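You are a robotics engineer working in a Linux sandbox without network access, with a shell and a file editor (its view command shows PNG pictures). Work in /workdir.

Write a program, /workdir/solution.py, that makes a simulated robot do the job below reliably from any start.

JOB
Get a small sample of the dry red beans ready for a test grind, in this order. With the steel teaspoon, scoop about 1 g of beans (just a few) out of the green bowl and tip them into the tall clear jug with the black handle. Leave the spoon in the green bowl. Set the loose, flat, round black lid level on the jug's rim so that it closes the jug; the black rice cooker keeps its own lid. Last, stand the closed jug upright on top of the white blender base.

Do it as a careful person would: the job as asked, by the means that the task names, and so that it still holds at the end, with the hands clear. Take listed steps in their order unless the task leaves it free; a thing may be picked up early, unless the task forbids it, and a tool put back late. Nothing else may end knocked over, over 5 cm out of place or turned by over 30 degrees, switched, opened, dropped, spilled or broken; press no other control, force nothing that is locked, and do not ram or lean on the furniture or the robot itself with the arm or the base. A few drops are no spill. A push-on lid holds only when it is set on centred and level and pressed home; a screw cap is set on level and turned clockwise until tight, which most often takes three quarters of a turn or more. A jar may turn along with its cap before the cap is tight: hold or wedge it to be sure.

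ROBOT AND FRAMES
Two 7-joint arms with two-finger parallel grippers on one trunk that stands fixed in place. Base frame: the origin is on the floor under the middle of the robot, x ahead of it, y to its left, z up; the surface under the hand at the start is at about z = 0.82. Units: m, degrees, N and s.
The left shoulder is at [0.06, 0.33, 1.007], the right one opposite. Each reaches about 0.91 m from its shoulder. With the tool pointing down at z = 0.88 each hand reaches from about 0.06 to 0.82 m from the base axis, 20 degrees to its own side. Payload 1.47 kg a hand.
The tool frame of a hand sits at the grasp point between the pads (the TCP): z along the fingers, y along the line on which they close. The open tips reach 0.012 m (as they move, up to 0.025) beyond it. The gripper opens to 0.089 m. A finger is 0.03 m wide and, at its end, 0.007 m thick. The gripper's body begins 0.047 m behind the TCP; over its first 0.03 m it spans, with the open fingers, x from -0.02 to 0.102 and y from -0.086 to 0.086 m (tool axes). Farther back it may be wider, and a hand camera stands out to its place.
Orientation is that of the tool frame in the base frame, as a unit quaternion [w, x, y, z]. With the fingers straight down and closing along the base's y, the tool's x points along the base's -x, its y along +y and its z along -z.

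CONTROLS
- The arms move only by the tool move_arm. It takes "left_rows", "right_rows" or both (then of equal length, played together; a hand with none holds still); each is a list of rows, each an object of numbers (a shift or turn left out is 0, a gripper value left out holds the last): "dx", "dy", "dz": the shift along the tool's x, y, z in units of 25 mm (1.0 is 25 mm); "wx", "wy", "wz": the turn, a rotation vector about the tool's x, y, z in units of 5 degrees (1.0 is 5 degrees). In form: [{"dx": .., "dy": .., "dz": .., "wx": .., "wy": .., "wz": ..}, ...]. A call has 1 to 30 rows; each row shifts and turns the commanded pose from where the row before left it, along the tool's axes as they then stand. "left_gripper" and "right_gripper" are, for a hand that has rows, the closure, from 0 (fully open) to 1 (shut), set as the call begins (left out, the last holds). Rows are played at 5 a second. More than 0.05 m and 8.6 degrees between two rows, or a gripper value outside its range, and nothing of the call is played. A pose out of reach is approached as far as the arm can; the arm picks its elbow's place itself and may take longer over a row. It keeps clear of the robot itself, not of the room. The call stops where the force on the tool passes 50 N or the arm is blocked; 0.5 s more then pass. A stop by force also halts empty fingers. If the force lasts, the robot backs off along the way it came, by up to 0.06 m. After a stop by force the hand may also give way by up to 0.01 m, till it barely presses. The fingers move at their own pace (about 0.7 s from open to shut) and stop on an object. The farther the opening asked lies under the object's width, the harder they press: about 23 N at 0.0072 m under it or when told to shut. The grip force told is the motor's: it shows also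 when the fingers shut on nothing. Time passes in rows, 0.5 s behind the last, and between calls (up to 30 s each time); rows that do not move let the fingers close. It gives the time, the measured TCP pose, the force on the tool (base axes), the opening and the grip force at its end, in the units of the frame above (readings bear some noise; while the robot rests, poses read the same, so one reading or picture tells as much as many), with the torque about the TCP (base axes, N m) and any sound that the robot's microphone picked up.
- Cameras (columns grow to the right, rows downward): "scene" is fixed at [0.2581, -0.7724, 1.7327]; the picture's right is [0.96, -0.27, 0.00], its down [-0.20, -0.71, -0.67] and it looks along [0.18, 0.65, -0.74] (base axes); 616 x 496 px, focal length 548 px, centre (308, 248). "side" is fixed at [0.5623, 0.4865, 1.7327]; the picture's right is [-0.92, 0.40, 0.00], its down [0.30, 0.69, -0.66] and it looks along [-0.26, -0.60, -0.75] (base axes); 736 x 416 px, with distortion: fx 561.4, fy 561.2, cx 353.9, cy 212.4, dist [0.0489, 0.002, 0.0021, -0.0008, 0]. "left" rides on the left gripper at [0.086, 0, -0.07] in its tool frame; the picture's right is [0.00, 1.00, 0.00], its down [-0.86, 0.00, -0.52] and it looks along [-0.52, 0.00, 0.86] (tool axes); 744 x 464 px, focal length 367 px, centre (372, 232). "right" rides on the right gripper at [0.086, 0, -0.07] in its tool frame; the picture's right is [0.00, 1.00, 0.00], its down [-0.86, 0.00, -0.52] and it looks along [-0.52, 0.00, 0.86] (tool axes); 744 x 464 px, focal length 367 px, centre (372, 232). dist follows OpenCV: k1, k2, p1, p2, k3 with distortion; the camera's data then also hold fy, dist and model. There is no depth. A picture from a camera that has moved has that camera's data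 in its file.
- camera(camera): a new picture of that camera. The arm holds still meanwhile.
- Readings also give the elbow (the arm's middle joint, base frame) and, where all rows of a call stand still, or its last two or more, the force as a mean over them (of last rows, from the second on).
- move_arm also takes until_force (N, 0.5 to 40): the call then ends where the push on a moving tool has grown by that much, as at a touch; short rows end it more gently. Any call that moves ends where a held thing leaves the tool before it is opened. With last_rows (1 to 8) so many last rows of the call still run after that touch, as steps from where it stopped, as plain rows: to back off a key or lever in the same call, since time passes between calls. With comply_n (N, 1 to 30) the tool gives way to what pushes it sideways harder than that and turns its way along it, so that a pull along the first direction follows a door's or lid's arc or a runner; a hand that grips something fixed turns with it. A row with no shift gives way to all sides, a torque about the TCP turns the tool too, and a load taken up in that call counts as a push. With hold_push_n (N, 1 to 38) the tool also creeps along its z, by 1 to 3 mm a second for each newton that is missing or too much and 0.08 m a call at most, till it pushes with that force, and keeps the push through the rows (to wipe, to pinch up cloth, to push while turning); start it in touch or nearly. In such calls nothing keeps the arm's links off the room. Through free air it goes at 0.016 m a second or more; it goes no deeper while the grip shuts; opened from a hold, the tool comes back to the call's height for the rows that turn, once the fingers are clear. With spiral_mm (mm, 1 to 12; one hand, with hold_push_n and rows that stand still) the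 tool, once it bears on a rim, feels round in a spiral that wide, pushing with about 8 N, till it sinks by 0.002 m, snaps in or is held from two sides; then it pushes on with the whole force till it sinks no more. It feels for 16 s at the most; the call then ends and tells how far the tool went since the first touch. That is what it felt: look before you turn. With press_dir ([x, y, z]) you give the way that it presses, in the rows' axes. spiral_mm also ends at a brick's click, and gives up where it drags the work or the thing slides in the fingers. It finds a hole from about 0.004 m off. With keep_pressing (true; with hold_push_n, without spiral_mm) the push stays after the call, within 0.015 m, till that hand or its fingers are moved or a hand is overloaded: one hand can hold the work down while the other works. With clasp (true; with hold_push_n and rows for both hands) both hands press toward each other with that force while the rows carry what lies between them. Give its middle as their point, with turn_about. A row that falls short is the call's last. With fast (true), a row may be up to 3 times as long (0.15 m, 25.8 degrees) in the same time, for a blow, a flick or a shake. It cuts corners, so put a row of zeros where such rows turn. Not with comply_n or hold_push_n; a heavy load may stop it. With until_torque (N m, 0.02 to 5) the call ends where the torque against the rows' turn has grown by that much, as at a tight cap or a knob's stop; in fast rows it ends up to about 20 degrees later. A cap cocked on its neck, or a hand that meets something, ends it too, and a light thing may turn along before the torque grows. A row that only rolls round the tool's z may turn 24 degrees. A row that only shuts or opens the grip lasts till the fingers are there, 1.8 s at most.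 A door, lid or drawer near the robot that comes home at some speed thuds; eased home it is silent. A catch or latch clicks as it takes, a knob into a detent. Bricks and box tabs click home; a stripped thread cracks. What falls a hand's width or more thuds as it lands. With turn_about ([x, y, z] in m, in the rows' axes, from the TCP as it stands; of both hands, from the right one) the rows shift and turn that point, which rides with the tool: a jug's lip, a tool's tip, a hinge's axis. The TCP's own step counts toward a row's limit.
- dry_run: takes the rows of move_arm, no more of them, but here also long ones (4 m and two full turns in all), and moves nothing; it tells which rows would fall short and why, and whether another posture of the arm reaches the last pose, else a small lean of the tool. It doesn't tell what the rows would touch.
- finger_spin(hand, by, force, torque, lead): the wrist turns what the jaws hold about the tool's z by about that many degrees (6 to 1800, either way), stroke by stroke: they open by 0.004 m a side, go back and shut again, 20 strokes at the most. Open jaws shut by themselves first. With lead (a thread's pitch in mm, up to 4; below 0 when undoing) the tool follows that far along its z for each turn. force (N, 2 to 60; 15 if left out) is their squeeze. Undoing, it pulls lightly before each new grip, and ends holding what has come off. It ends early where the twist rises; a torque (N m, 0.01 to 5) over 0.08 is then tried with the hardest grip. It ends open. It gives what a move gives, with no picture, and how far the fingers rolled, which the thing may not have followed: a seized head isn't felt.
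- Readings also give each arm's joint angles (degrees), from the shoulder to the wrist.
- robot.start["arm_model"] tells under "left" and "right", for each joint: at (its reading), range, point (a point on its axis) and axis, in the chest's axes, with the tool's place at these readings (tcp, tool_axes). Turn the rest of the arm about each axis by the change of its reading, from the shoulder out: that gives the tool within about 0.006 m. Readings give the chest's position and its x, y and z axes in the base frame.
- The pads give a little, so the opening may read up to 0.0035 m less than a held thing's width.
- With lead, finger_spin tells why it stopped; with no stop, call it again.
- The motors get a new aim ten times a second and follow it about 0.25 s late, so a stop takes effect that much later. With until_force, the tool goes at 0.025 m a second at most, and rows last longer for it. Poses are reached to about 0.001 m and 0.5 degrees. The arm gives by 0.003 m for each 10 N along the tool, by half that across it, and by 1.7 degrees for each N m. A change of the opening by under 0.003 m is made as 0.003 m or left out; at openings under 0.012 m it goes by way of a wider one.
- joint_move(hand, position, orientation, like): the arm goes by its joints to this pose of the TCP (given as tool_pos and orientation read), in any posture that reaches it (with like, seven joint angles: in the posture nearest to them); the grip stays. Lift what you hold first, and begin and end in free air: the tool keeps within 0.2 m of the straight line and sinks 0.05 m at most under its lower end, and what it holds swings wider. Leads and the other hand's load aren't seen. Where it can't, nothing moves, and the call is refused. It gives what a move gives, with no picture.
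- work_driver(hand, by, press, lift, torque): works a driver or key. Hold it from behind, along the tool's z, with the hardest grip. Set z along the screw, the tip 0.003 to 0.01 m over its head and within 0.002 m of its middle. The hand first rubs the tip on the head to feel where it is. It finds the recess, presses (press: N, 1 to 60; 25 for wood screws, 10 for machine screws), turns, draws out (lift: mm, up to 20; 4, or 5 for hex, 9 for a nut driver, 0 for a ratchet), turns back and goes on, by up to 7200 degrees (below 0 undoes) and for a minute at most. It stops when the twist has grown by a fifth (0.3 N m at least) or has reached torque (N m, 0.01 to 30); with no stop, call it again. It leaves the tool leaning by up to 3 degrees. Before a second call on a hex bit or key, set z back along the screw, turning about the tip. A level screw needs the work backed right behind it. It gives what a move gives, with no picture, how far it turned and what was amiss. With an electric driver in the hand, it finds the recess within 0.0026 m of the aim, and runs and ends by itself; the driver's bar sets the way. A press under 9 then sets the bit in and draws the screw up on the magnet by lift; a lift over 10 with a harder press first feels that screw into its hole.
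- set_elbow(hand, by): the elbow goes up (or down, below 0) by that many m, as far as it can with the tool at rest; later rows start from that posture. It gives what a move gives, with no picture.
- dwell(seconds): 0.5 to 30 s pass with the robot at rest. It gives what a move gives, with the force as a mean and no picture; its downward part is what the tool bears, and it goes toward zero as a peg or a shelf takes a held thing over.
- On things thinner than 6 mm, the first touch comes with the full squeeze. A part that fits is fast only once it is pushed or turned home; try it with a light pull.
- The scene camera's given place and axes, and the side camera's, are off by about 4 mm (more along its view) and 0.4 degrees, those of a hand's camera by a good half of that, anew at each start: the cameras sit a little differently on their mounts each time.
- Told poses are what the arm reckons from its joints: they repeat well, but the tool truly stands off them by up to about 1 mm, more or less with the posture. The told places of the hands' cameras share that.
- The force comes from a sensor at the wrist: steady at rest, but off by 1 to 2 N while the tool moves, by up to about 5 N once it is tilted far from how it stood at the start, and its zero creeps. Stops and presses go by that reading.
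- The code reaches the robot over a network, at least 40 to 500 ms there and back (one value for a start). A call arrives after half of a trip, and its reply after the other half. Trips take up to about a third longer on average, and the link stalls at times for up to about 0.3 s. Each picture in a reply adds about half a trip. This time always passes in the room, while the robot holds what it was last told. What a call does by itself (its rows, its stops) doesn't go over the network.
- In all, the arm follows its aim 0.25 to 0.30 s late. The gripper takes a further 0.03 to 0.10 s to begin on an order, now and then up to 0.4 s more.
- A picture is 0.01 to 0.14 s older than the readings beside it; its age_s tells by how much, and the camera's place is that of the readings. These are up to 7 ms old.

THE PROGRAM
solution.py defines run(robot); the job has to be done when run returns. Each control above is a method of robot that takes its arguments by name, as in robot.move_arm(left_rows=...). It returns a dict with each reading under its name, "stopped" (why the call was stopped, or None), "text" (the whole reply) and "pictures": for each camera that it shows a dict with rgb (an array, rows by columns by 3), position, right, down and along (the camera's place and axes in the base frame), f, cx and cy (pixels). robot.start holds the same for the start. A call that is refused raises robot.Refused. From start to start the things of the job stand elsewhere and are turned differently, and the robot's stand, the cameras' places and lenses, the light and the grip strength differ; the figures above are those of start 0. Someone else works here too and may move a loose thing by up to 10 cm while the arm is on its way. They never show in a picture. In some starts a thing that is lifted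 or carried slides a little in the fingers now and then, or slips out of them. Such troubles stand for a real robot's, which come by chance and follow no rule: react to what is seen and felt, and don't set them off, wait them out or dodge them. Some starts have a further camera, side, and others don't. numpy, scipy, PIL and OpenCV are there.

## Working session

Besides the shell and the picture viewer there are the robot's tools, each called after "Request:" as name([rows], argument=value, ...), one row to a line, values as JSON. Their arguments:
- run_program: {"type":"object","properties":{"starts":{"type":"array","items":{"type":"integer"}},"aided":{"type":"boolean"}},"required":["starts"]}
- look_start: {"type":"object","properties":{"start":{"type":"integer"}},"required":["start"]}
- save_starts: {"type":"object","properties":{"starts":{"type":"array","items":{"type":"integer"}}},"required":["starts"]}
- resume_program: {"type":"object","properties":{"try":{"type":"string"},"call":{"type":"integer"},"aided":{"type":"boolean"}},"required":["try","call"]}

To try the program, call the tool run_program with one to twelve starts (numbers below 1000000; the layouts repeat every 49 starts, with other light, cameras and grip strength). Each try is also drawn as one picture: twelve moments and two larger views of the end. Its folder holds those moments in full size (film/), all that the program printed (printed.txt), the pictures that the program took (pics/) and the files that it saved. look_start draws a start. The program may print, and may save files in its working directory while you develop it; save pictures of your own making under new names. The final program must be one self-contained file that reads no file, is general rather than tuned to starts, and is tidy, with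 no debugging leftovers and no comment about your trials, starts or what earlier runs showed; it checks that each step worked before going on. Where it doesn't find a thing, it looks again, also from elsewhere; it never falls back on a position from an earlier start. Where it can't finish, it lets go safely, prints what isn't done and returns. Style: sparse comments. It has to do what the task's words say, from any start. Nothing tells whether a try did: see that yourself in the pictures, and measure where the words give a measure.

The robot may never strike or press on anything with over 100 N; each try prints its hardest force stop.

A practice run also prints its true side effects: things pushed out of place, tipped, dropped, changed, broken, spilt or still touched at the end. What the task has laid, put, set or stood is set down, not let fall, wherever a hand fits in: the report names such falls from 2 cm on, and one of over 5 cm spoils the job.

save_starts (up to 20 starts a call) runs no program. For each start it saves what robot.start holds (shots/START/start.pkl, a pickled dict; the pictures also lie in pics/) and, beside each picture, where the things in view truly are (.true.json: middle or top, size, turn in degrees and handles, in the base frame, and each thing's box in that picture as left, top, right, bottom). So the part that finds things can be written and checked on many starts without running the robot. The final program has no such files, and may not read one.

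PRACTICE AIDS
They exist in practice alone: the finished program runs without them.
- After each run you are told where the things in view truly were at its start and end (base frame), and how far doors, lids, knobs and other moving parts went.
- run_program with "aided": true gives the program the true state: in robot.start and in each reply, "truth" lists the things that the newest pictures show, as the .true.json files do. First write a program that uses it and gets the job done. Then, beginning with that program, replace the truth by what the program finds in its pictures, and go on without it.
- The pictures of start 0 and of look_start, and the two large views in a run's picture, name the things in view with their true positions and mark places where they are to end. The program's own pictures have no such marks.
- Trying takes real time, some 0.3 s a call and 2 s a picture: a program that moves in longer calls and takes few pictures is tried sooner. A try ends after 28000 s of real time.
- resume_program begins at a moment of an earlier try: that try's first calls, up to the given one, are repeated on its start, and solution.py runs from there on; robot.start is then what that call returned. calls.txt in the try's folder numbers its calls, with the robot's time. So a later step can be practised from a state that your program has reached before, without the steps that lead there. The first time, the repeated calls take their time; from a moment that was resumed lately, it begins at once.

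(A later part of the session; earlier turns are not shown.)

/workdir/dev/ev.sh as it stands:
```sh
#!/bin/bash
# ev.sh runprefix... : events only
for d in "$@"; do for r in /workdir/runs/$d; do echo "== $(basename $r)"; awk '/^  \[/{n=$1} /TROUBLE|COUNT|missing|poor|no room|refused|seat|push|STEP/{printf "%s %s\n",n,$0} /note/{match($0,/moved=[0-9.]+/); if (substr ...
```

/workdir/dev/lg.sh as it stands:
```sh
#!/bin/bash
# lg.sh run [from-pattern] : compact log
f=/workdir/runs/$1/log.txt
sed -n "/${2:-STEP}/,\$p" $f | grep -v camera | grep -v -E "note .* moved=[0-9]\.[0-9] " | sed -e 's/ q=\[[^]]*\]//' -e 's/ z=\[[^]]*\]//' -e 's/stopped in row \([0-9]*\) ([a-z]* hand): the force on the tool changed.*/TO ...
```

```bash
cd /workdir; W=1300 dev/ev.sh '036_*'; dev/lg.sh 036_start1053 "STEP tipping" 210 | head -130 | tail -95
```

```text
== 036_start1044
 S:finding0;[4] S:tipping0;[18] no room to level;[23] TROUBLE the fingers missed the spoon;[23] S:tipping1;[37] no room to level;[61] C[(3,3),(3,3)] j0;[69] C[(3,3),(3,3)] j0;[79] C[(0,0),(0,0)] j3;[99] C[(1,1),(1,1)] j3;[107] C[(1,1),(1,1)] j3;[117] C[(0,0),(0,0)] j4;[120] S:leaving0;[137] S:closing0;[170] seat [-0.3 0.1 0.8] 0.0;[174] S:standing0;[225] push 0.2;[232] S:moving0;

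== 036_start1045
 S:finding0;[4] S:tipping0;[44] C[(6,6),(6,6)] j0;[47] note lid [0.3748,-0.19] 0 moved=13.9 err=[4.8,6.0];[68] C[(3,4),(3,4)] j0;[92] C[(1,1),(1,1)] j0;[100] C[(1,1),(1,1)] j0;[110] C[(0,0),(0,0)] j1;[127] C[(3,3),(3,3)] j1;[135] C[(3,3),(3,3)] j1;[145] C[(0,0),(0,0)] j4;[148] S:leaving0;[165] S:closing0;[200] seat [-0.3 0.3 1.5] 0.0;[204] S:standing0;[257] push -1.0;[264] S:moving0;

== 036_start1046
 S:finding0;[4] S:tipping0;[45] C[(5,5),(5,5)] j0;[47] note lid [0.5593,-0.1979] 0 moved=14.4 err=[0.3,-5.9];[64] TROUBLE the spoon has slid in the fingers;[64] S:tipping1;[70] note lid [0.5646,-0.1839] 0 moved=15.0 err=[5.6,8.1];[131] C[(3,3),(3,3)] j0;[139] C[(3,3),(3,3)] j0;[149] C[(0,0),(0,0)] j3;[166] C[(0,0),(0,0)] j3;[179] TROUBLE the spoon has slid in the fingers;[179] S:tipping1;[212] TROUBLE the spoon is not between the fingers;[212] S:tipping2;[214] note spoon [0.4534,0.1947] -4 moved=83.2 err=[1.4,-2.3],0.9;[228] no room to level;[234] TROUBLE the right hand  (the held thing left the tool; the commanded pose is now the measured one);[234] S:tipping3;[241] note spoon [0.4162,0.1929] -6 moved=20.2 err=[-0.8,-1.1],-1.2;[242] TROUBLE the spoon has moved;[242] S:tipping4;[256] no room to level;[262] TROUBLE the right hand  (the held thing left the tool; the commanded pose is now the measured one);[262] S:tipping5;[266] note spoon [0.3582,0.2126] -10 moved=20.1 err=[-0.8,-2.4],1.5;[290] TROUBLE the right hand  (the held thing left the tool; the commanded pose is now the measured one);[290] S:tipping6;[294] note spoon [0.3107,0.2249] -7 moved=50.8 err=[-0.3,-2.1],1.2;[336] C[(0,0),(0,0)] j3;[354] C[(1,1),(1,1)] j3;[362] C[(1,1),(1,1)] j3;[372] C[(0,0),(0,0)] j4;[375] S:leavi

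== 036_start1047
 S:finding0;[4] S:tipping0;[44] C[(1,1),(1,1)] j0;[52] C[(1,1),(1,1)] j0;[62] C[(0,0),(0,0)] j1;[79] C[(1,1),(1,1)] j1;[87] C[(1,1),(1,1)] j1;[97] C[(0,0),(0,0)] j2;[114] C[(0,0),(0,0)] j2;[133] C[(1,1),(1,1)] j2;[141] C[(1,1),(1,1)] j2;[151] C[(0,0),(0,0)] j3;[170] C[(1,1),(1,1)] j3;[178] C[(1,1),(1,1)] j3;[188] C[(0,0),(0,0)] j4;[191] S:leaving0;[208] S:closing0;[247] seat [ 0.4 -1.2 -3.8] 2.1;[251] S:standing0;[299] push 1.4;[301] push -0.1;[308] S:moving0;

== 036_start1048
 S:finding0;[4] S:tipping0;[16] TROUBLE the spoon is not between the fingers;[16] S:tipping1;[18] note spoon [0.4138,0.2883] -171 moved=52.6 err=[1.8,-0.7],1.6;[30] no room to level;[101] TROUBLE the spoon has slid in the fingers;[101] S:tipping2;[169] C[(2,2),(2,2)] j0;[177] C[(2,2),(2,2)] j0;[187] C[(0,0),(0,0)] j2;[204] C[(2,2),(2,2)] j2;[212] C[(2,2),(2,2)] j2;[222] C[(0,0),(0,0)] j4;[225] S:leaving0;[242] S:closing0;[257] TROUBLE the right hand  (the held thing left the tool; the commanded pose is now the measured one);[257] S:closing1;[292] seat [0.4 0.2 1. ] 0.0;[296] S:standing0;[313] poor base [ 0.612 -0.159 0.82 ] 0.5 0.0174;[342] push 0.1;[349] S:moving0;

== 036_start1049
 S:finding0;[4] S:tipping0;[44] C[(4,4),(4,4)] j0;[52] C[(4,4),(4,4)] j0;[62] C[(0,0),(0,0)] j4;[64] note lid [0.4703,-0.2828] 0 moved=19.2 err=[-7.7,-13.8];[65] note lid [0.4831,-0.2692] 0 moved=18.7 err=[5.1,-0.2];[65] S:leaving0;[82] S:closing0;[123] seat [ 0.2 -1.2 -4. ] 2.0;[127] TROUBLE the closed jug does not show;[127] S:closing1;[132] S:standing0;[181] push 0.0;[188] S:moving0;

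== 036_start1050
 S:finding0;[4] S:tipping0;[44] C[(3,3),(3,3)] j0;[52] C[(3,3),(3,3)] j0;[62] C[(0,0),(0,0)] j3;[80] C[(0,1),(0,1)] j3;[104] C[(1,2),(1,2)] j3;[114] note lid [0.4185,-0.3827] 0 moved=14.9 err=[-2.5,-13.7];[115] note lid [0.4206,-0.3674] 0 moved=15.4 err=[-0.4,1.6];[129] C[(1,1),(1,1)] j3;[137] C[(1,1),(1,1)] j3;[147] C[(0,0),(0,0)] j4;[150] S:leaving0;[152] note lid [0.419,-0.3828] 0 moved=15.1 err=[-2.0,-13.8];[153] note lid [0.4217,-0.3667] 0 moved=16.3 err=[0.7,2.3];[166] note lid [0.4208,-0.3853] 0 moved=18.1 err=[-0.2,-16.3];[167] note lid [0.4202,-0.3675] 0 moved=17.9 err=[-0.8,1.5];[167] S:closing0;[202] seat [ 0.1 -0.7 0.5] 0.0;[206] poor base [ 0.766 -0.236 0.82 ] 0.5 0.0282;[206] S:standing0;[231] refused [ 54. 30. 0. 32. -22. 100. -134.];[255] push -0.3;[262] S:moving0;

== 036_start1051
 S:finding0;[4] S:tipping0;[45] C[(3,3),(3,3)] j0;[53] C[(3,3),(3,3)] j0;[63] C[(0,0),(0,0)] j3;[80] C[(1,1),(1,1)] j3;[88] C[(1,1),(1,1)] j3;[98] C[(0,0),(0,0)] j4;[101] S:leaving0;[118] S:closing0;[150] seat [-0. -0.3 1.3] 0.3;[154] S:standing0;[203] push 0.1;[210] S:moving0;

== 036_start1052
 S:finding0;[4] note lid [0.4334,-0.2429] 0 moved=14.8 err=[3.4,5.1];[4] S:tipping0;[46] C[(4,4),(4,4)] j0;[54] C[(4,4),(4,4)] j0;[55] note lid [0.4281,-0.2558] 0 moved=14.0 err=[-1.9,-7.8];[56] note lid [0.4338,-0.2432] 0 moved=13.8 err=[3.8,4.8];[64] C[(0,0),(0,0)] j4;[66] note lid [0.4293,-0.2557] 0 moved=13.3 err=[-0.7,-7.7];[67] note lid [0.434,-0.2432] 0 moved=13.3 err=[4.0,4.8];[67] S:leaving0;[72] poor red [0.378 0.466 0.82 ] 0.84 0.012;[84] S:closing0;[119] seat [-0.6 0.1 0.5] 0.0;[123] S:standing0;[175] push 0.1;[183] S:moving0;

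== 036_start1053
 S:finding0;[4] S:tipping0;[46] C[(5,5),(5,5)] j0;[72] C[(4,4),(5,5),(5,5)] j0;[96] C[(2,2),(2,2)] j0;[96] TROUBLE no clear way to tip the beans into the jug;[96] S:tipping1;[98] TROUBLE no clear way to tip the beans back;[98] S:tipping2;[99] TROUBLE no clear way to tip the beans back;[99] S:tipping3;[100] TROUBLE no clear way to tip the beans back;[100] S:tipping4;[101] TROUBLE no clear way to tip the beans back;[101] S:tipping5;[102] TROUBLE no clear way to tip the beans back;[102] S:tipping6;[103] TROUBLE no clear way to tip the beans back;[103] S:tipping7;[104] TROUBLE no clear way to tip the beans back;[104] S:tipping8;[105] TROUBLE no clear way to tip the beans back;[105] S:tipping9;[106] TROUBLE no clear way to tip the beans back;[106] S:tipping10;[107] TROUBLE no clear way to tip the beans back;

== 036_start1054
 S:finding0;[5] S:tipping0;[17] no room to level;[24] TROUBLE no clear way to scoop and tip the beans;[24] S:tipping1;[86] C[(3,4),(3,4)] j0;[110] C[(1,1),(1,1)] j0;[118] C[(1,1),(1,1)] j0;[128] C[(0,0),(0,0)] j1;[145] C[(2,2),(2,2)] j1;[153] C[(2,2),(2,2)] j1;[163] C[(2,2),(2,2)] j3;[187] C[(2,2),(2,2)] j1;[195] C[(2,2),(2,2)] j1;[205] C[(0,0),(0,0)] j3;[222] C[(1,1),(1,1)] j3;[230] C[(1,1),(1,1)] j3;[240] C[(0,0),(0,0)] j4;[243] S:leaving0;[260] S:closing0;[296] seat [-0.4 0.6 -1. ] 0.6;[300] S:standing0;[346] push -0.3;[353] S:moving0;

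== 036_start1055
 S:finding0;[4] S:tipping0;[17] no room to level;[26] note lid [0.4989,-0.406] 0 moved=13.8 err=[-1.1,-9.0];[41] C[(3,3),(3,3)] j0;[49] C[(2,3),(2,3)] j0;[59] C[(0,0),(0,0)] j3;[80] C[(1,1),(1,2),(1,1),(1,1)] j3;[88] C[(1,2),(1,2)] j3;[98] C[(0,0),(0,0)] j4;[101] S:leaving0;[118] S:closing0;[148] seat [-0.3 1.3 1. ] 0.0;[152] S:standing0;[205] push -0.0;[212] TROUBLE the jug stands off the middle of the base;[212] S:standing1;[261] push -0.2;[268] S:moving0;

held spoon f=1.00 s=1.00 shift=[-0.7,0.1,0.6] turn=[-0.1,0.1,-0.0] at=[0.4111,-0.0492,0.9186] ypr=[-0.1,-10.3,0.1] true=[0.41,-0.049,0.925] -1.0 tilt=7
[45] 81.0 dwell l n=0 {'seconds': 0.6} p=[0.4,-0.0483,0.9462] w=0.0067/27.7 F=[-0.34,0.59,0.03] T=[-0.06,-0.02,-0.04]  
slip [-0.7,-4.0,3.0] 0.48
held spoon f=1.00 s=1.00 shift=[-0.7,0.1,0.6] turn=[-0.1,0.1,-0.0] at=[0.4111,-0.0492,0.9185] ypr=[-0.1,-9.8,0.1] true=[0.41,-0.049,0.925] -1.0 tilt=7
COUNT [(5,5),(5,5)] in jug 0
best tip the beans back (0.04,(0,58,0)) 0.7
[47] 82.8 l n=3  p=[0.3815,-0.0473,0.944] w=0.0067/27.4 F=[-0.2,0.6,0.2] T=[-0.07,0.02,-0.04]  
[50] 86.8 l n=12  p=[0.4288,-0.0479,0.9225] w=0.0067/27.4 F=[0.5,-1.6,-1.1] T=[0.17,0.15,-0.14]  
[51] 88.0 dwell l n=0 {'seconds': 0.6} p=[0.4288,-0.0476,0.9225] w=0.0067/27.0 F=[0.27,-1.18,-0.83] T=[0.12,0.09,-0.09]  
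[52] 90.5 l n=9  p=[0.3819,-0.0477,0.9447] w=0.0067/27.9 F=[-0.2,0.8,0.1] T=[-0.1,-0.01,-0.07]  
[53] 97.2 l n=11 {uf: 8} p=[0.3824,-0.0487,1.0898] w=0.0067/27.1 F=[-0.3,0.5,0.0] T=[-0.06,-0.01,-0.04]  
best scoop and tip the beans (0,(0,35,85)) 0.4
[54] 103.9 l n=7  p=[0.3891,-0.0497,1.11] w=0.0067/27.8 F=[0.0,-0.8,-0.5] T=[0.11,0.03,-0.04]  
[57] 108.2 l n=7 {uf: 4} p=[0.3905,-0.0483,1.0401] w=0.0067/26.9 F=[0.1,-0.7,-0.7] T=[0.09,0.07,-0.03]  
[60] 112.5 l n=8 {uf: 4} p=[0.3899,-0.0482,0.9699] w=0.0067/27.6 F=[0.1,-0.8,-0.7] T=[0.1,0.06,-0.05]  
slip [0.0,-3.5,4.0] 0.53
held spoon f=1.00 s=1.00 shift=[-1.3,0.3,0.2] turn=[0.0,0.1,-0.0] at=[0.3728,-0.049,0.9449] ypr=[0.2,46.9,1.0] true=[0.378,-0.049,0.95] -1.0 tilt=49
[63] 115.0 l n=4  p=[0.388,-0.0466,0.91] w=0.0067/27.1 F=[0.0,-0.6,-0.8] T=[0.08,0.05,-0.04]  
slip [-0.7,-4.0,3.0] 0.5
held spoon f=1.00 s=1.00 shift=[-1.2,0.4,0.2] turn=[0.1,0.1,-0.1] at=[0.3715,-0.0478,0.8848] ypr=[0.0,44.2,-0.7] true=[0.377,-0.048,0.89] -1.0 tilt=47
[65] 121.5 l n=27  p=[0.4083,-0.0485,0.9269] w=0.0067/27.2 F=[-0.4,0.4,-0.1] T=[-0.05,-0.03,-0.02]  
[66] 124.9 l n=13  p=[0.4014,-0.0474,0.9465] w=0.0067/27.4 F=[0.1,0.0,0.6] T=[-0.02,0.05,-0.01]  
[67] 126.2 dwell l n=0 {'seconds': 0.6} p=[0.4007,-0.0471,0.9462] w=0.0067/26.6 F=[-0.41,0.59,0.03] T=[-0.06,-0.02,-0.04]  
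slip [-0.5,-7.5,6.0] 0.47
held spoon f=1.00 s=1.00 shift=[-0.7,0.3,0.7] turn=[-0.0,0.1,-0.0] at=[0.4114,-0.0475,0.9189] ypr=[0.6,-11.5,2.7] true=[0.41,-0.048,0.926] 0.0 tilt=8
[69] 127.9 dwell l n=0 {'seconds': 0.6} p=[0.4007,-0.0471,0.9462] w=0.0067/27.3 F=[-0.41,0.6,0.01] T=[-0.06,-0.03,-0.04]  
slip [-0.7,-7.0,5.0] 0.47
held spoon f=1.00 s=1.00 shift=[-0.8,0.3,0.7] turn=[-0.0,0.1,-0.0] at=[0.4111,-0.0477,0.9187] ypr=[0.4,-11.0,1.8] true=[0.41,-0.048,0.926] 0.0 tilt=8
[71] 129.7 dwell l n=0 {'seconds': 0.6} p=[0.4007,-0.0471,0.9462] w=0.0067/27.2 F=[-0.41,0.61,0.01] T=[-0.1,-0.03,-0.05]  
slip [-0.5,-7.5,6.0] 0.47
held spoon f=1.00 s=1.00 shift=[-0.8,0.3,0.7] turn=[-0.0,0.1,-0.0] at=[0.4113,-0.0475,0.9189] ypr=[0.6,-11.5,2.7] true=[0.41,-0.048,0.926] 0.0 tilt=8
COUNT [(4,4),(5,5),(5,5)] in jug 0
best tip the beans back (0.04,(-30,35,85)) 0.64
[73] 133.1 l n=10  p=[0.392,-0.0192,0.9443] w=0.0067/27.6 F=[-0.6,0.0,-0.6] T=[0.0,-0.11,0.03]  
[76] 138.0 l n=17  p=[0.3925,-0.045,0.9247] w=0.0067/27.2 F=[0.5,2.2,1.2] T=[-0.28,0.14,-0.15]  
[77] 139.3 dwell l n=0 {'seconds': 0.6} p=[0.3923,-0.0448,0.9245] w=0.0067/27.8 F=[0.49,2.16,1.28] T=[-0.27,0.15,-0.13]  
[78] 142.4 l n=12  p=[0.3914,-0.0194,0.9441] w=0.0067/27.2 F=[-0.5,-0.5,-0.3] T=[0.06,-0.07,0.05]  
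[79] 149.0 l n=11 {uf: 8} p=[0.3919,-0.0191,1.0891] w=0.0067/27.5 F=[-0.5,-0.2,-0.5] T=[0.01,-0.08,0.02]  
best scoop and tip the beans (90,(90,72,0)) 0.5
[80] 156.5 l n=16  p=[0.4369,-0.0979,1.109] w=0.0067/27.4 F=[-0.3,-1.0,-1.1] T=[0.06,-0.05,0.03]  
[83] 160.8 l n=7 {uf: 4} p=[0.4368,-0.0971,1.0396] w=0.0067/27.2 F=[-0.5,-1.0,-0.7] T=[0.08,-0.1,0.06]  
[86] 165.2 l n=8 {uf: 4} p=[0.4369,-0.0977,0.9685] w=0.0067/27.8 F=[-0.4,-1.0,-0.6] T=[0.1,-0.06,0.04]  
slip [-0.5,-6.5,3.0] 0.55
held spoon f=1.00 s=1.00 shift=[-0.6,0.4,0.8] turn=[-0.0,0.1,-0.0] at=[0.4391,-0.1148,0.9448] ypr=[88.9,46.8,-3.7] true=[0.439,-0.11,0.95] 88.0 tilt=50
[89] 167.3 l n=3  p=[0.4385,-0.0995,0.9085] w=0.0067/27.8 F=[-0.4,-1.1,-0.9] T=[0.09,-0.05,0.02]  
slip [-0.2,-7.0,3.0] 0.45
[91] 173.7 l n=27  p=[0.4388,-0.0805,0.9282] w=0.0067/27.5 F=[-0.2,0.7,0.0] T=[-0.13,-0.03,-0.01]  
[92] 177.0 l n=13  p=[0.438,-0.0877,0.9455] w=0.0067/27.5 F=[-0.1,0.8,-0.3] T=[-0.12,-0.01,0.0]  
[93] 178.3 dwell l n=0 {'seconds': 0.6} p=[0.4382,-0.0881,0.946] w=0.0067/27.3 F=[0.07,0.9,0.06] T=[-0.14,0.01,0.0]  
slip [0.0,-5.5,6.0] 0.45
[95] 180.1 dwell l n=0 {'seconds': 0.6} p=[0.4382,-0.0881,0.946] w=0.0067/27.1 F=[0.09,0.9,0.05] T=[-0.12,0.02,0.01]  
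slip [0.0,-5.0,7.0] 0.45
COUNT [(2,2),(2,2)] in jug 0
TROUBLE no clear way to tip the beans into the jug
STEP tipping the beans into the jug 1
[97] 182.1 dwell l n=0 {'seconds': 0.6} p=[0.4382,-0.0881,0.946] w=0.0067/28.0 F=[0.1,0.91,0.03] T=[-0.16,0.02,0.01]  
[98] 190.0 l n=13 {uf: 8} p=[0.4382,-0.0379,1.0896] w=0.0067/27.2 F=[0.1,0.9,0.2] T=[-0.16,0.02,0.01]  
TROUBLE no clear way to tip the beans back
STEP tipping the beans into the jug 2
[99] 192.0 dwell l n=0 {'seconds': 0.6} p=[0.4382,-0.0378,1.0896] w=0.0067/27.1 F=[0.14,0.99,0.17] T=[-0.16,0.03,0.0]  
TROUBLE no clear way to tip the beans back
STEP tipping the beans into the jug 3
[100] 194.1 dwell l n=0 {'seconds': 0.6} p=[0.4382,-0.0378,1.0896] w=0.0067/26.6 F=[0.13,0.99,0.17] T=[-0.17,0.01,0.0]  
TROUBLE no clear way to tip the beans back
STEP tipping the beans into the jug 4
[101] 196.1 dwell l n=0 {'seconds': 0.6} p=[0.4382,-0.0378,1.0896] w=0.0067/27.5 F=[0.13,1.0,0.17] T=[-0.17,0.01,0.0]  
TROUBLE no clear way to tip the beans back
STEP tipping the beans into the jug 5
[102] 198.1 dwell l n=0 {'seconds': 0.6} p=[0.4382,-0.0378,1.0896] w=0.0067/27.0 F=[0.13,1.0,0.19] T=[-0.17,0.03,0.0]  
TROUBLE no clear way to tip the beans back
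STEP tipping the beans into the jug 6
[103] 200.2 dwell l n=0 {'seconds': 0.6} p=[0.4382,-0.0378,1.0896] w=0.0067/27.4 F=[0.13,1.0,0.19] T=[-0.15,0.03,0.01]  
TROUBLE no clear way to tip the beans back
STEP tipping the beans into the jug 7
[104] 202.2 dwell l n=0 {'seconds': 0.6} p=[0.4382,-0.0378,1.0896] w=0.0067/27.5 F=[0.15,1.02,0.19] T=[-0.16,0.0,-0.01]  
TROUBLE no clear way to tip the beans back
STEP tipping the beans into the jug 8
[105] 204.2 dwell l n=0 {'seconds': 0.6} p=[0.4382,-0.0378,1.0896] w=0.0067/27.3 F=[0.16,1.0,0.18] T=[-0.16,0.03,0.0]  
TROUBLE no clear way to tip the beans back
STEP tipping the beans into the jug 9
[106] 206.3 dwell l n=0 {'seconds': 0.6} p=[0.4382,-0.0378,1.0896] w=0.0067/27.6 F=[0.15,1.01,0.17] T=[-0.18,0.03,0.01]  
TROUBLE no clear way to tip the beans back
STEP tipping the beans into the jug 10
[107] 208.2 dwell l n=0 {'seconds': 0.6} p=[0.4382,-0.0378,1.0896] w=0.0067/27.1 F=[0.14,0.99,0.17] T=[-0.16,0.02,0.01]  
TROUBLE no clear way to tip the beans back
[108] 210.3 dwell l n=0 {'seconds': 0.6} p=[0.4382,-0.0378,1.0896] w=0.0067/27.3 F=[0.14,0.98,0.17] T=[-0.17,0.03,0.01]  
best put the spoon down (np.float64(0.34000000000000064),np.float64(-0.2),-45,0.12) 0.36
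[109] 212.2 r n=2  p=[0.2557,-0.4664,1.2355] w=0.0887/0.0 F=[-0.6,0.8,-0.4] T=[-0.07,-0.1,-0.04]  
[110] 217.7 l n=24  p=[0.3346,-0.2031,0.971] w=0.0064/27.5 F=[-0.3,1.0,0.2] T=[-0.17,-0.03,-0.05]  
slip [-5.5,-3.5,3.0] 0.59
held spoon f=1.00 s=1.00 shift=[-0.9,1.2,-0.2] turn=[0.1,0.1,0.0] at=[0.3345,-0.2032,0.9403] ypr=[44.9,3.1,-0.0] true=[0.335,-0.203,0.947] 45.0 tilt=6
[114] 223.2 l n=10 {uf: 4} p=[0.3376,-0.2012,0.88] w=0.0064/26.8 F=[0.0,1.0,-0.1] T=[-0.15,0.01,-0.03]  
slip [-5.5,-3.5,3.0] 0.62
held spoon f=1.00 s=1.00 shift=[-1.5,1.0,0.3] turn=[0.0,0.1,0.0] at=[0.3382,-0.2007,0.8498] ypr=[45.0,0.3,0.1] true=[0.339,-0.201,0.857] 45.0 tilt=3
[116] 224.8 l n=2 {uf: 4} p=[0.337,-0.2007,0.865] w=0.0064/27.5 F=[-0.2,0.8,0.1] T=[-0.13,-0.02,-0.04]  
```

```bash
cd /workdir; grep -E "^  \[(5[34]|65|66|7[3-9]|8[0-9]|9[0-9])\]" runs/036_start1053/log.txt | grep -v camera | sed -e 's/ w=.* q=/ q=/' | cut -c1-200; cat dev/restore.py; sed -n 1,30p dev/offline.py
```

```text
  [53] 97.2 move_ l n=11 {'until_force': 8} p=[0.3824, -0.0487, 1.0898] z=[0.49, -0.06, -0.87] q=[21, -14, 33, 117, -17, 56, 63]  
  [54] 103.9 move_ l n=7  p=[0.3891, -0.0497, 1.11] z=[-0.42, -0.04, -0.91] q=[20, 24, 28, 66, 9, 108, 51]  
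  [65] 121.5 move_ l n=27  p=[0.4083, -0.0485, 0.9269] z=[0.36, -0.05, -0.93] q=[29, 2, 22, 127, -25, 38, 69]  
  [66] 124.9 move_ l n=13  p=[0.4014, -0.0474, 0.9465] z=[0.49, -0.05, -0.87] q=[31, -2, 22, 130, -36, 37, 80]  
  [73] 133.1 move_ l n=10  p=[0.392, -0.0192, 0.9443] z=[0.33, -0.3, -0.89] q=[40, -11, 7, 143, -1, 21, 18]  
  [76] 138.0 move_ l n=17  p=[0.3925, -0.045, 0.9247] z=[0.59, 0.74, -0.33] q=[62, 38, 14, 91, -59, 107, 18]  
  [77] 139.3 dwell l n=0 {'seconds': 0.6} p=[0.3923, -0.0448, 0.9245] z=[0.59, 0.74, -0.33] q=[62, 38, 14, 91, -59, 107, 18]  
  [78] 142.4 move_ l n=12  p=[0.3914, -0.0194, 0.9441] z=[0.33, -0.3, -0.9] q=[39, -10, 8, 143, -1, 21, 18]  
  [79] 149.0 move_ l n=11 {'until_force': 8} p=[0.3919, -0.0191, 1.0891] z=[0.32, -0.3, -0.9] q=[39, -19, 7, 126, 1, 47, 16]  
  [80] 156.5 move_ l n=16  p=[0.4369, -0.0979, 1.109] z=[0.1, -0.48, -0.87] q=[30, -1, 13, 104, 20, 54, 127]  
  [83] 160.8 move_ l n=7 {'until_force': 4} p=[0.4368, -0.0971, 1.0396] z=[0.11, -0.47, -0.88] q=[30, 1, 14, 113, 22, 44, 123]  
  [86] 165.2 move_ l n=8 {'until_force': 4} p=[0.4369, -0.0977, 0.9685] z=[0.1, -0.47, -0.88] q=[31, 5, 15, 120, 26, 33, 119]  
  [89] 167.3 move_ l n=3  p=[0.4385, -0.0995, 0.9085] z=[0.05, -0.44, -0.9] q=[31, 12, 15, 120, 27, 30, 115]  
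  [91] 173.7 move_ l n=27  p=[0.4388, -0.0805, 0.9282] z=[0.05, 0.32, -0.94] q=[50, 30, 5, 82, -16, 82, 148]  
  [92] 177.0 move_ l n=13  p=[0.438, -0.0877, 0.9455] z=[0.05, 0.45, -0.89] q=[54, 38, 3, 67, -19, 96, 148]  
  [93] 178.3 dwell l n=0 {'seconds': 0.6} p=[0.4382, -0.0881, 0.946] z=[0.05, 0.45, -0.89] q=[54, 38, 3, 67, -19, 96, 148]  
  [95] 180.1 dwell l n=0 {'seconds': 0.6} p=[0.4382, -0.0881, 0.946] z=[0.05, 0.45, -0.89] q=[54, 38, 3, 67, -19, 96, 148]  
  [97] 182.1 dwell l n=0 {'seconds': 0.6} p=[0.4382, -0.0881, 0.946] z=[0.05, 0.45, -0.89] q=[54, 38, 3, 67, -19, 96, 148]  
  [98] 190.0 move_ l n=13 {'until_force': 8} p=[0.4382, -0.0379, 1.0896] z=[0.05, 0.45, -0.89] q=[53, 30, 1, 56, -20, 113, 139]  
  [99] 192.0 dwell l n=0 {'seconds': 0.6} p=[0.4382, -0.0378, 1.0896] z=[0.05, 0.45, -0.89] q=[53, 30, 1, 56, -20, 113, 139]  
# restore.py RUN CALL -> tmp/state.py with restored(robot): a Job as it was at that call
import pickle, sys, base64
P=pickle.load(open(f'/workdir/runs/{sys.argv[1]}/pics.pkl','rb')); n=int(sys.argv[2])
rows=[p for p in P if p[0]<=n]; last=rows[-1]
off={p[1]:p[3] for p in rows}
W=pickle.load(open('/workdir/tmp/world.pkl','rb')); k=int(sys.argv[1].split('start')[1])%49
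blob=base64.b64encode(pickle.dumps(dict(off=off,held=last[4],holder=last[5],in_hand=last[6],poses=last[7],wall=W[k][0]))).decode()
open('/workdir/tmp/state.py','w').write(f'''
def restored(robot):
    import base64
    s=_pickle.loads(base64.b64decode("{blob}"))
    job=Job.__new__(Job); Rig.__init__(job,robot)
    job.setbacks, job.tried, job.views = 0, [], []
    job.pinched, job.slip, job.unseen = None, np.zeros(3), 0
    job.beans, job.strokes, job.keen, job.beans_done = 4, [], 0.0, False
    job.offsets=s['off']; job.held,job.holder,job.in_hand=s['held'],s['holder'],s['in_hand']
    job.counter.poses=s['poses']; job.counter.doubt={{k:0.003 for k in s['poses']}}; job.counter.wall=s['wall']
    job.parked={{'left':np.radians([22,-45,-39,98,4,115,-60]),'right':np.radians([-32,-26,-18,96,22,123,71])}}
    return job
''')
print(last[0],last[4],list(last[7]))
exec(open('/workdir/dev/lib.py').read())
exec(open('/workdir/dev/fake.py').read())
import re
W=pickle.load(open('tmp/world.pkl','rb'))
class Stub:
    def __init__(s,tool): s.tool=tool; s.eye=tool[0]
def camera_offset(p): return np.zeros(3),0
def beans_show_in_jug(*a): return True
Counter.refit=lambda self,name,pose,*a:(pose,1,1)
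def _upd(self,p): self.sighted|=set(self.poses)
Counter.update=_upd
Counter.measure_wall=lambda *a:None
import inspect
said=[];cnt=[]
def SAY(*a):
    if a[0]=='   best': said.append(f'{a[1].split()[0][:4]}{str(a[2]).replace(" ","").replace("left","L").replace("right","R").replace(chr(39),"")}{a[3]}')
class J(Job):
    def picture(s,hand,data=None): return Stub(s.pose(hand))
    def survey(s):
        s.counter.wall=W[s.n][0]; s.counter.poses=dict(W[s.n][1]); s.counter.doubt={k:0.001 for k in s.counter.poses}
        if s.jitter is not None: s.jitter(s)
        for h in HANDS: s.park(h)
    def see_held(s,p=None): return True
    def holding(s): return True
    def holding_well(s): return True
    def count_beans(s): return s.script.pop(0)
    def grip(s,hand,o): return Job.grip(s,hand,o or {0.02:0.007,0.075:0.052,0.032:0.018}.get(round(s.opening(hand),3),0.007))
    def touch(s,hand,shift,force,step=0):
        s.go(hand,(s.pose(hand)[0]+0.63*shift,s.pose(hand)[1])); return True
    def lower(s,f):
```

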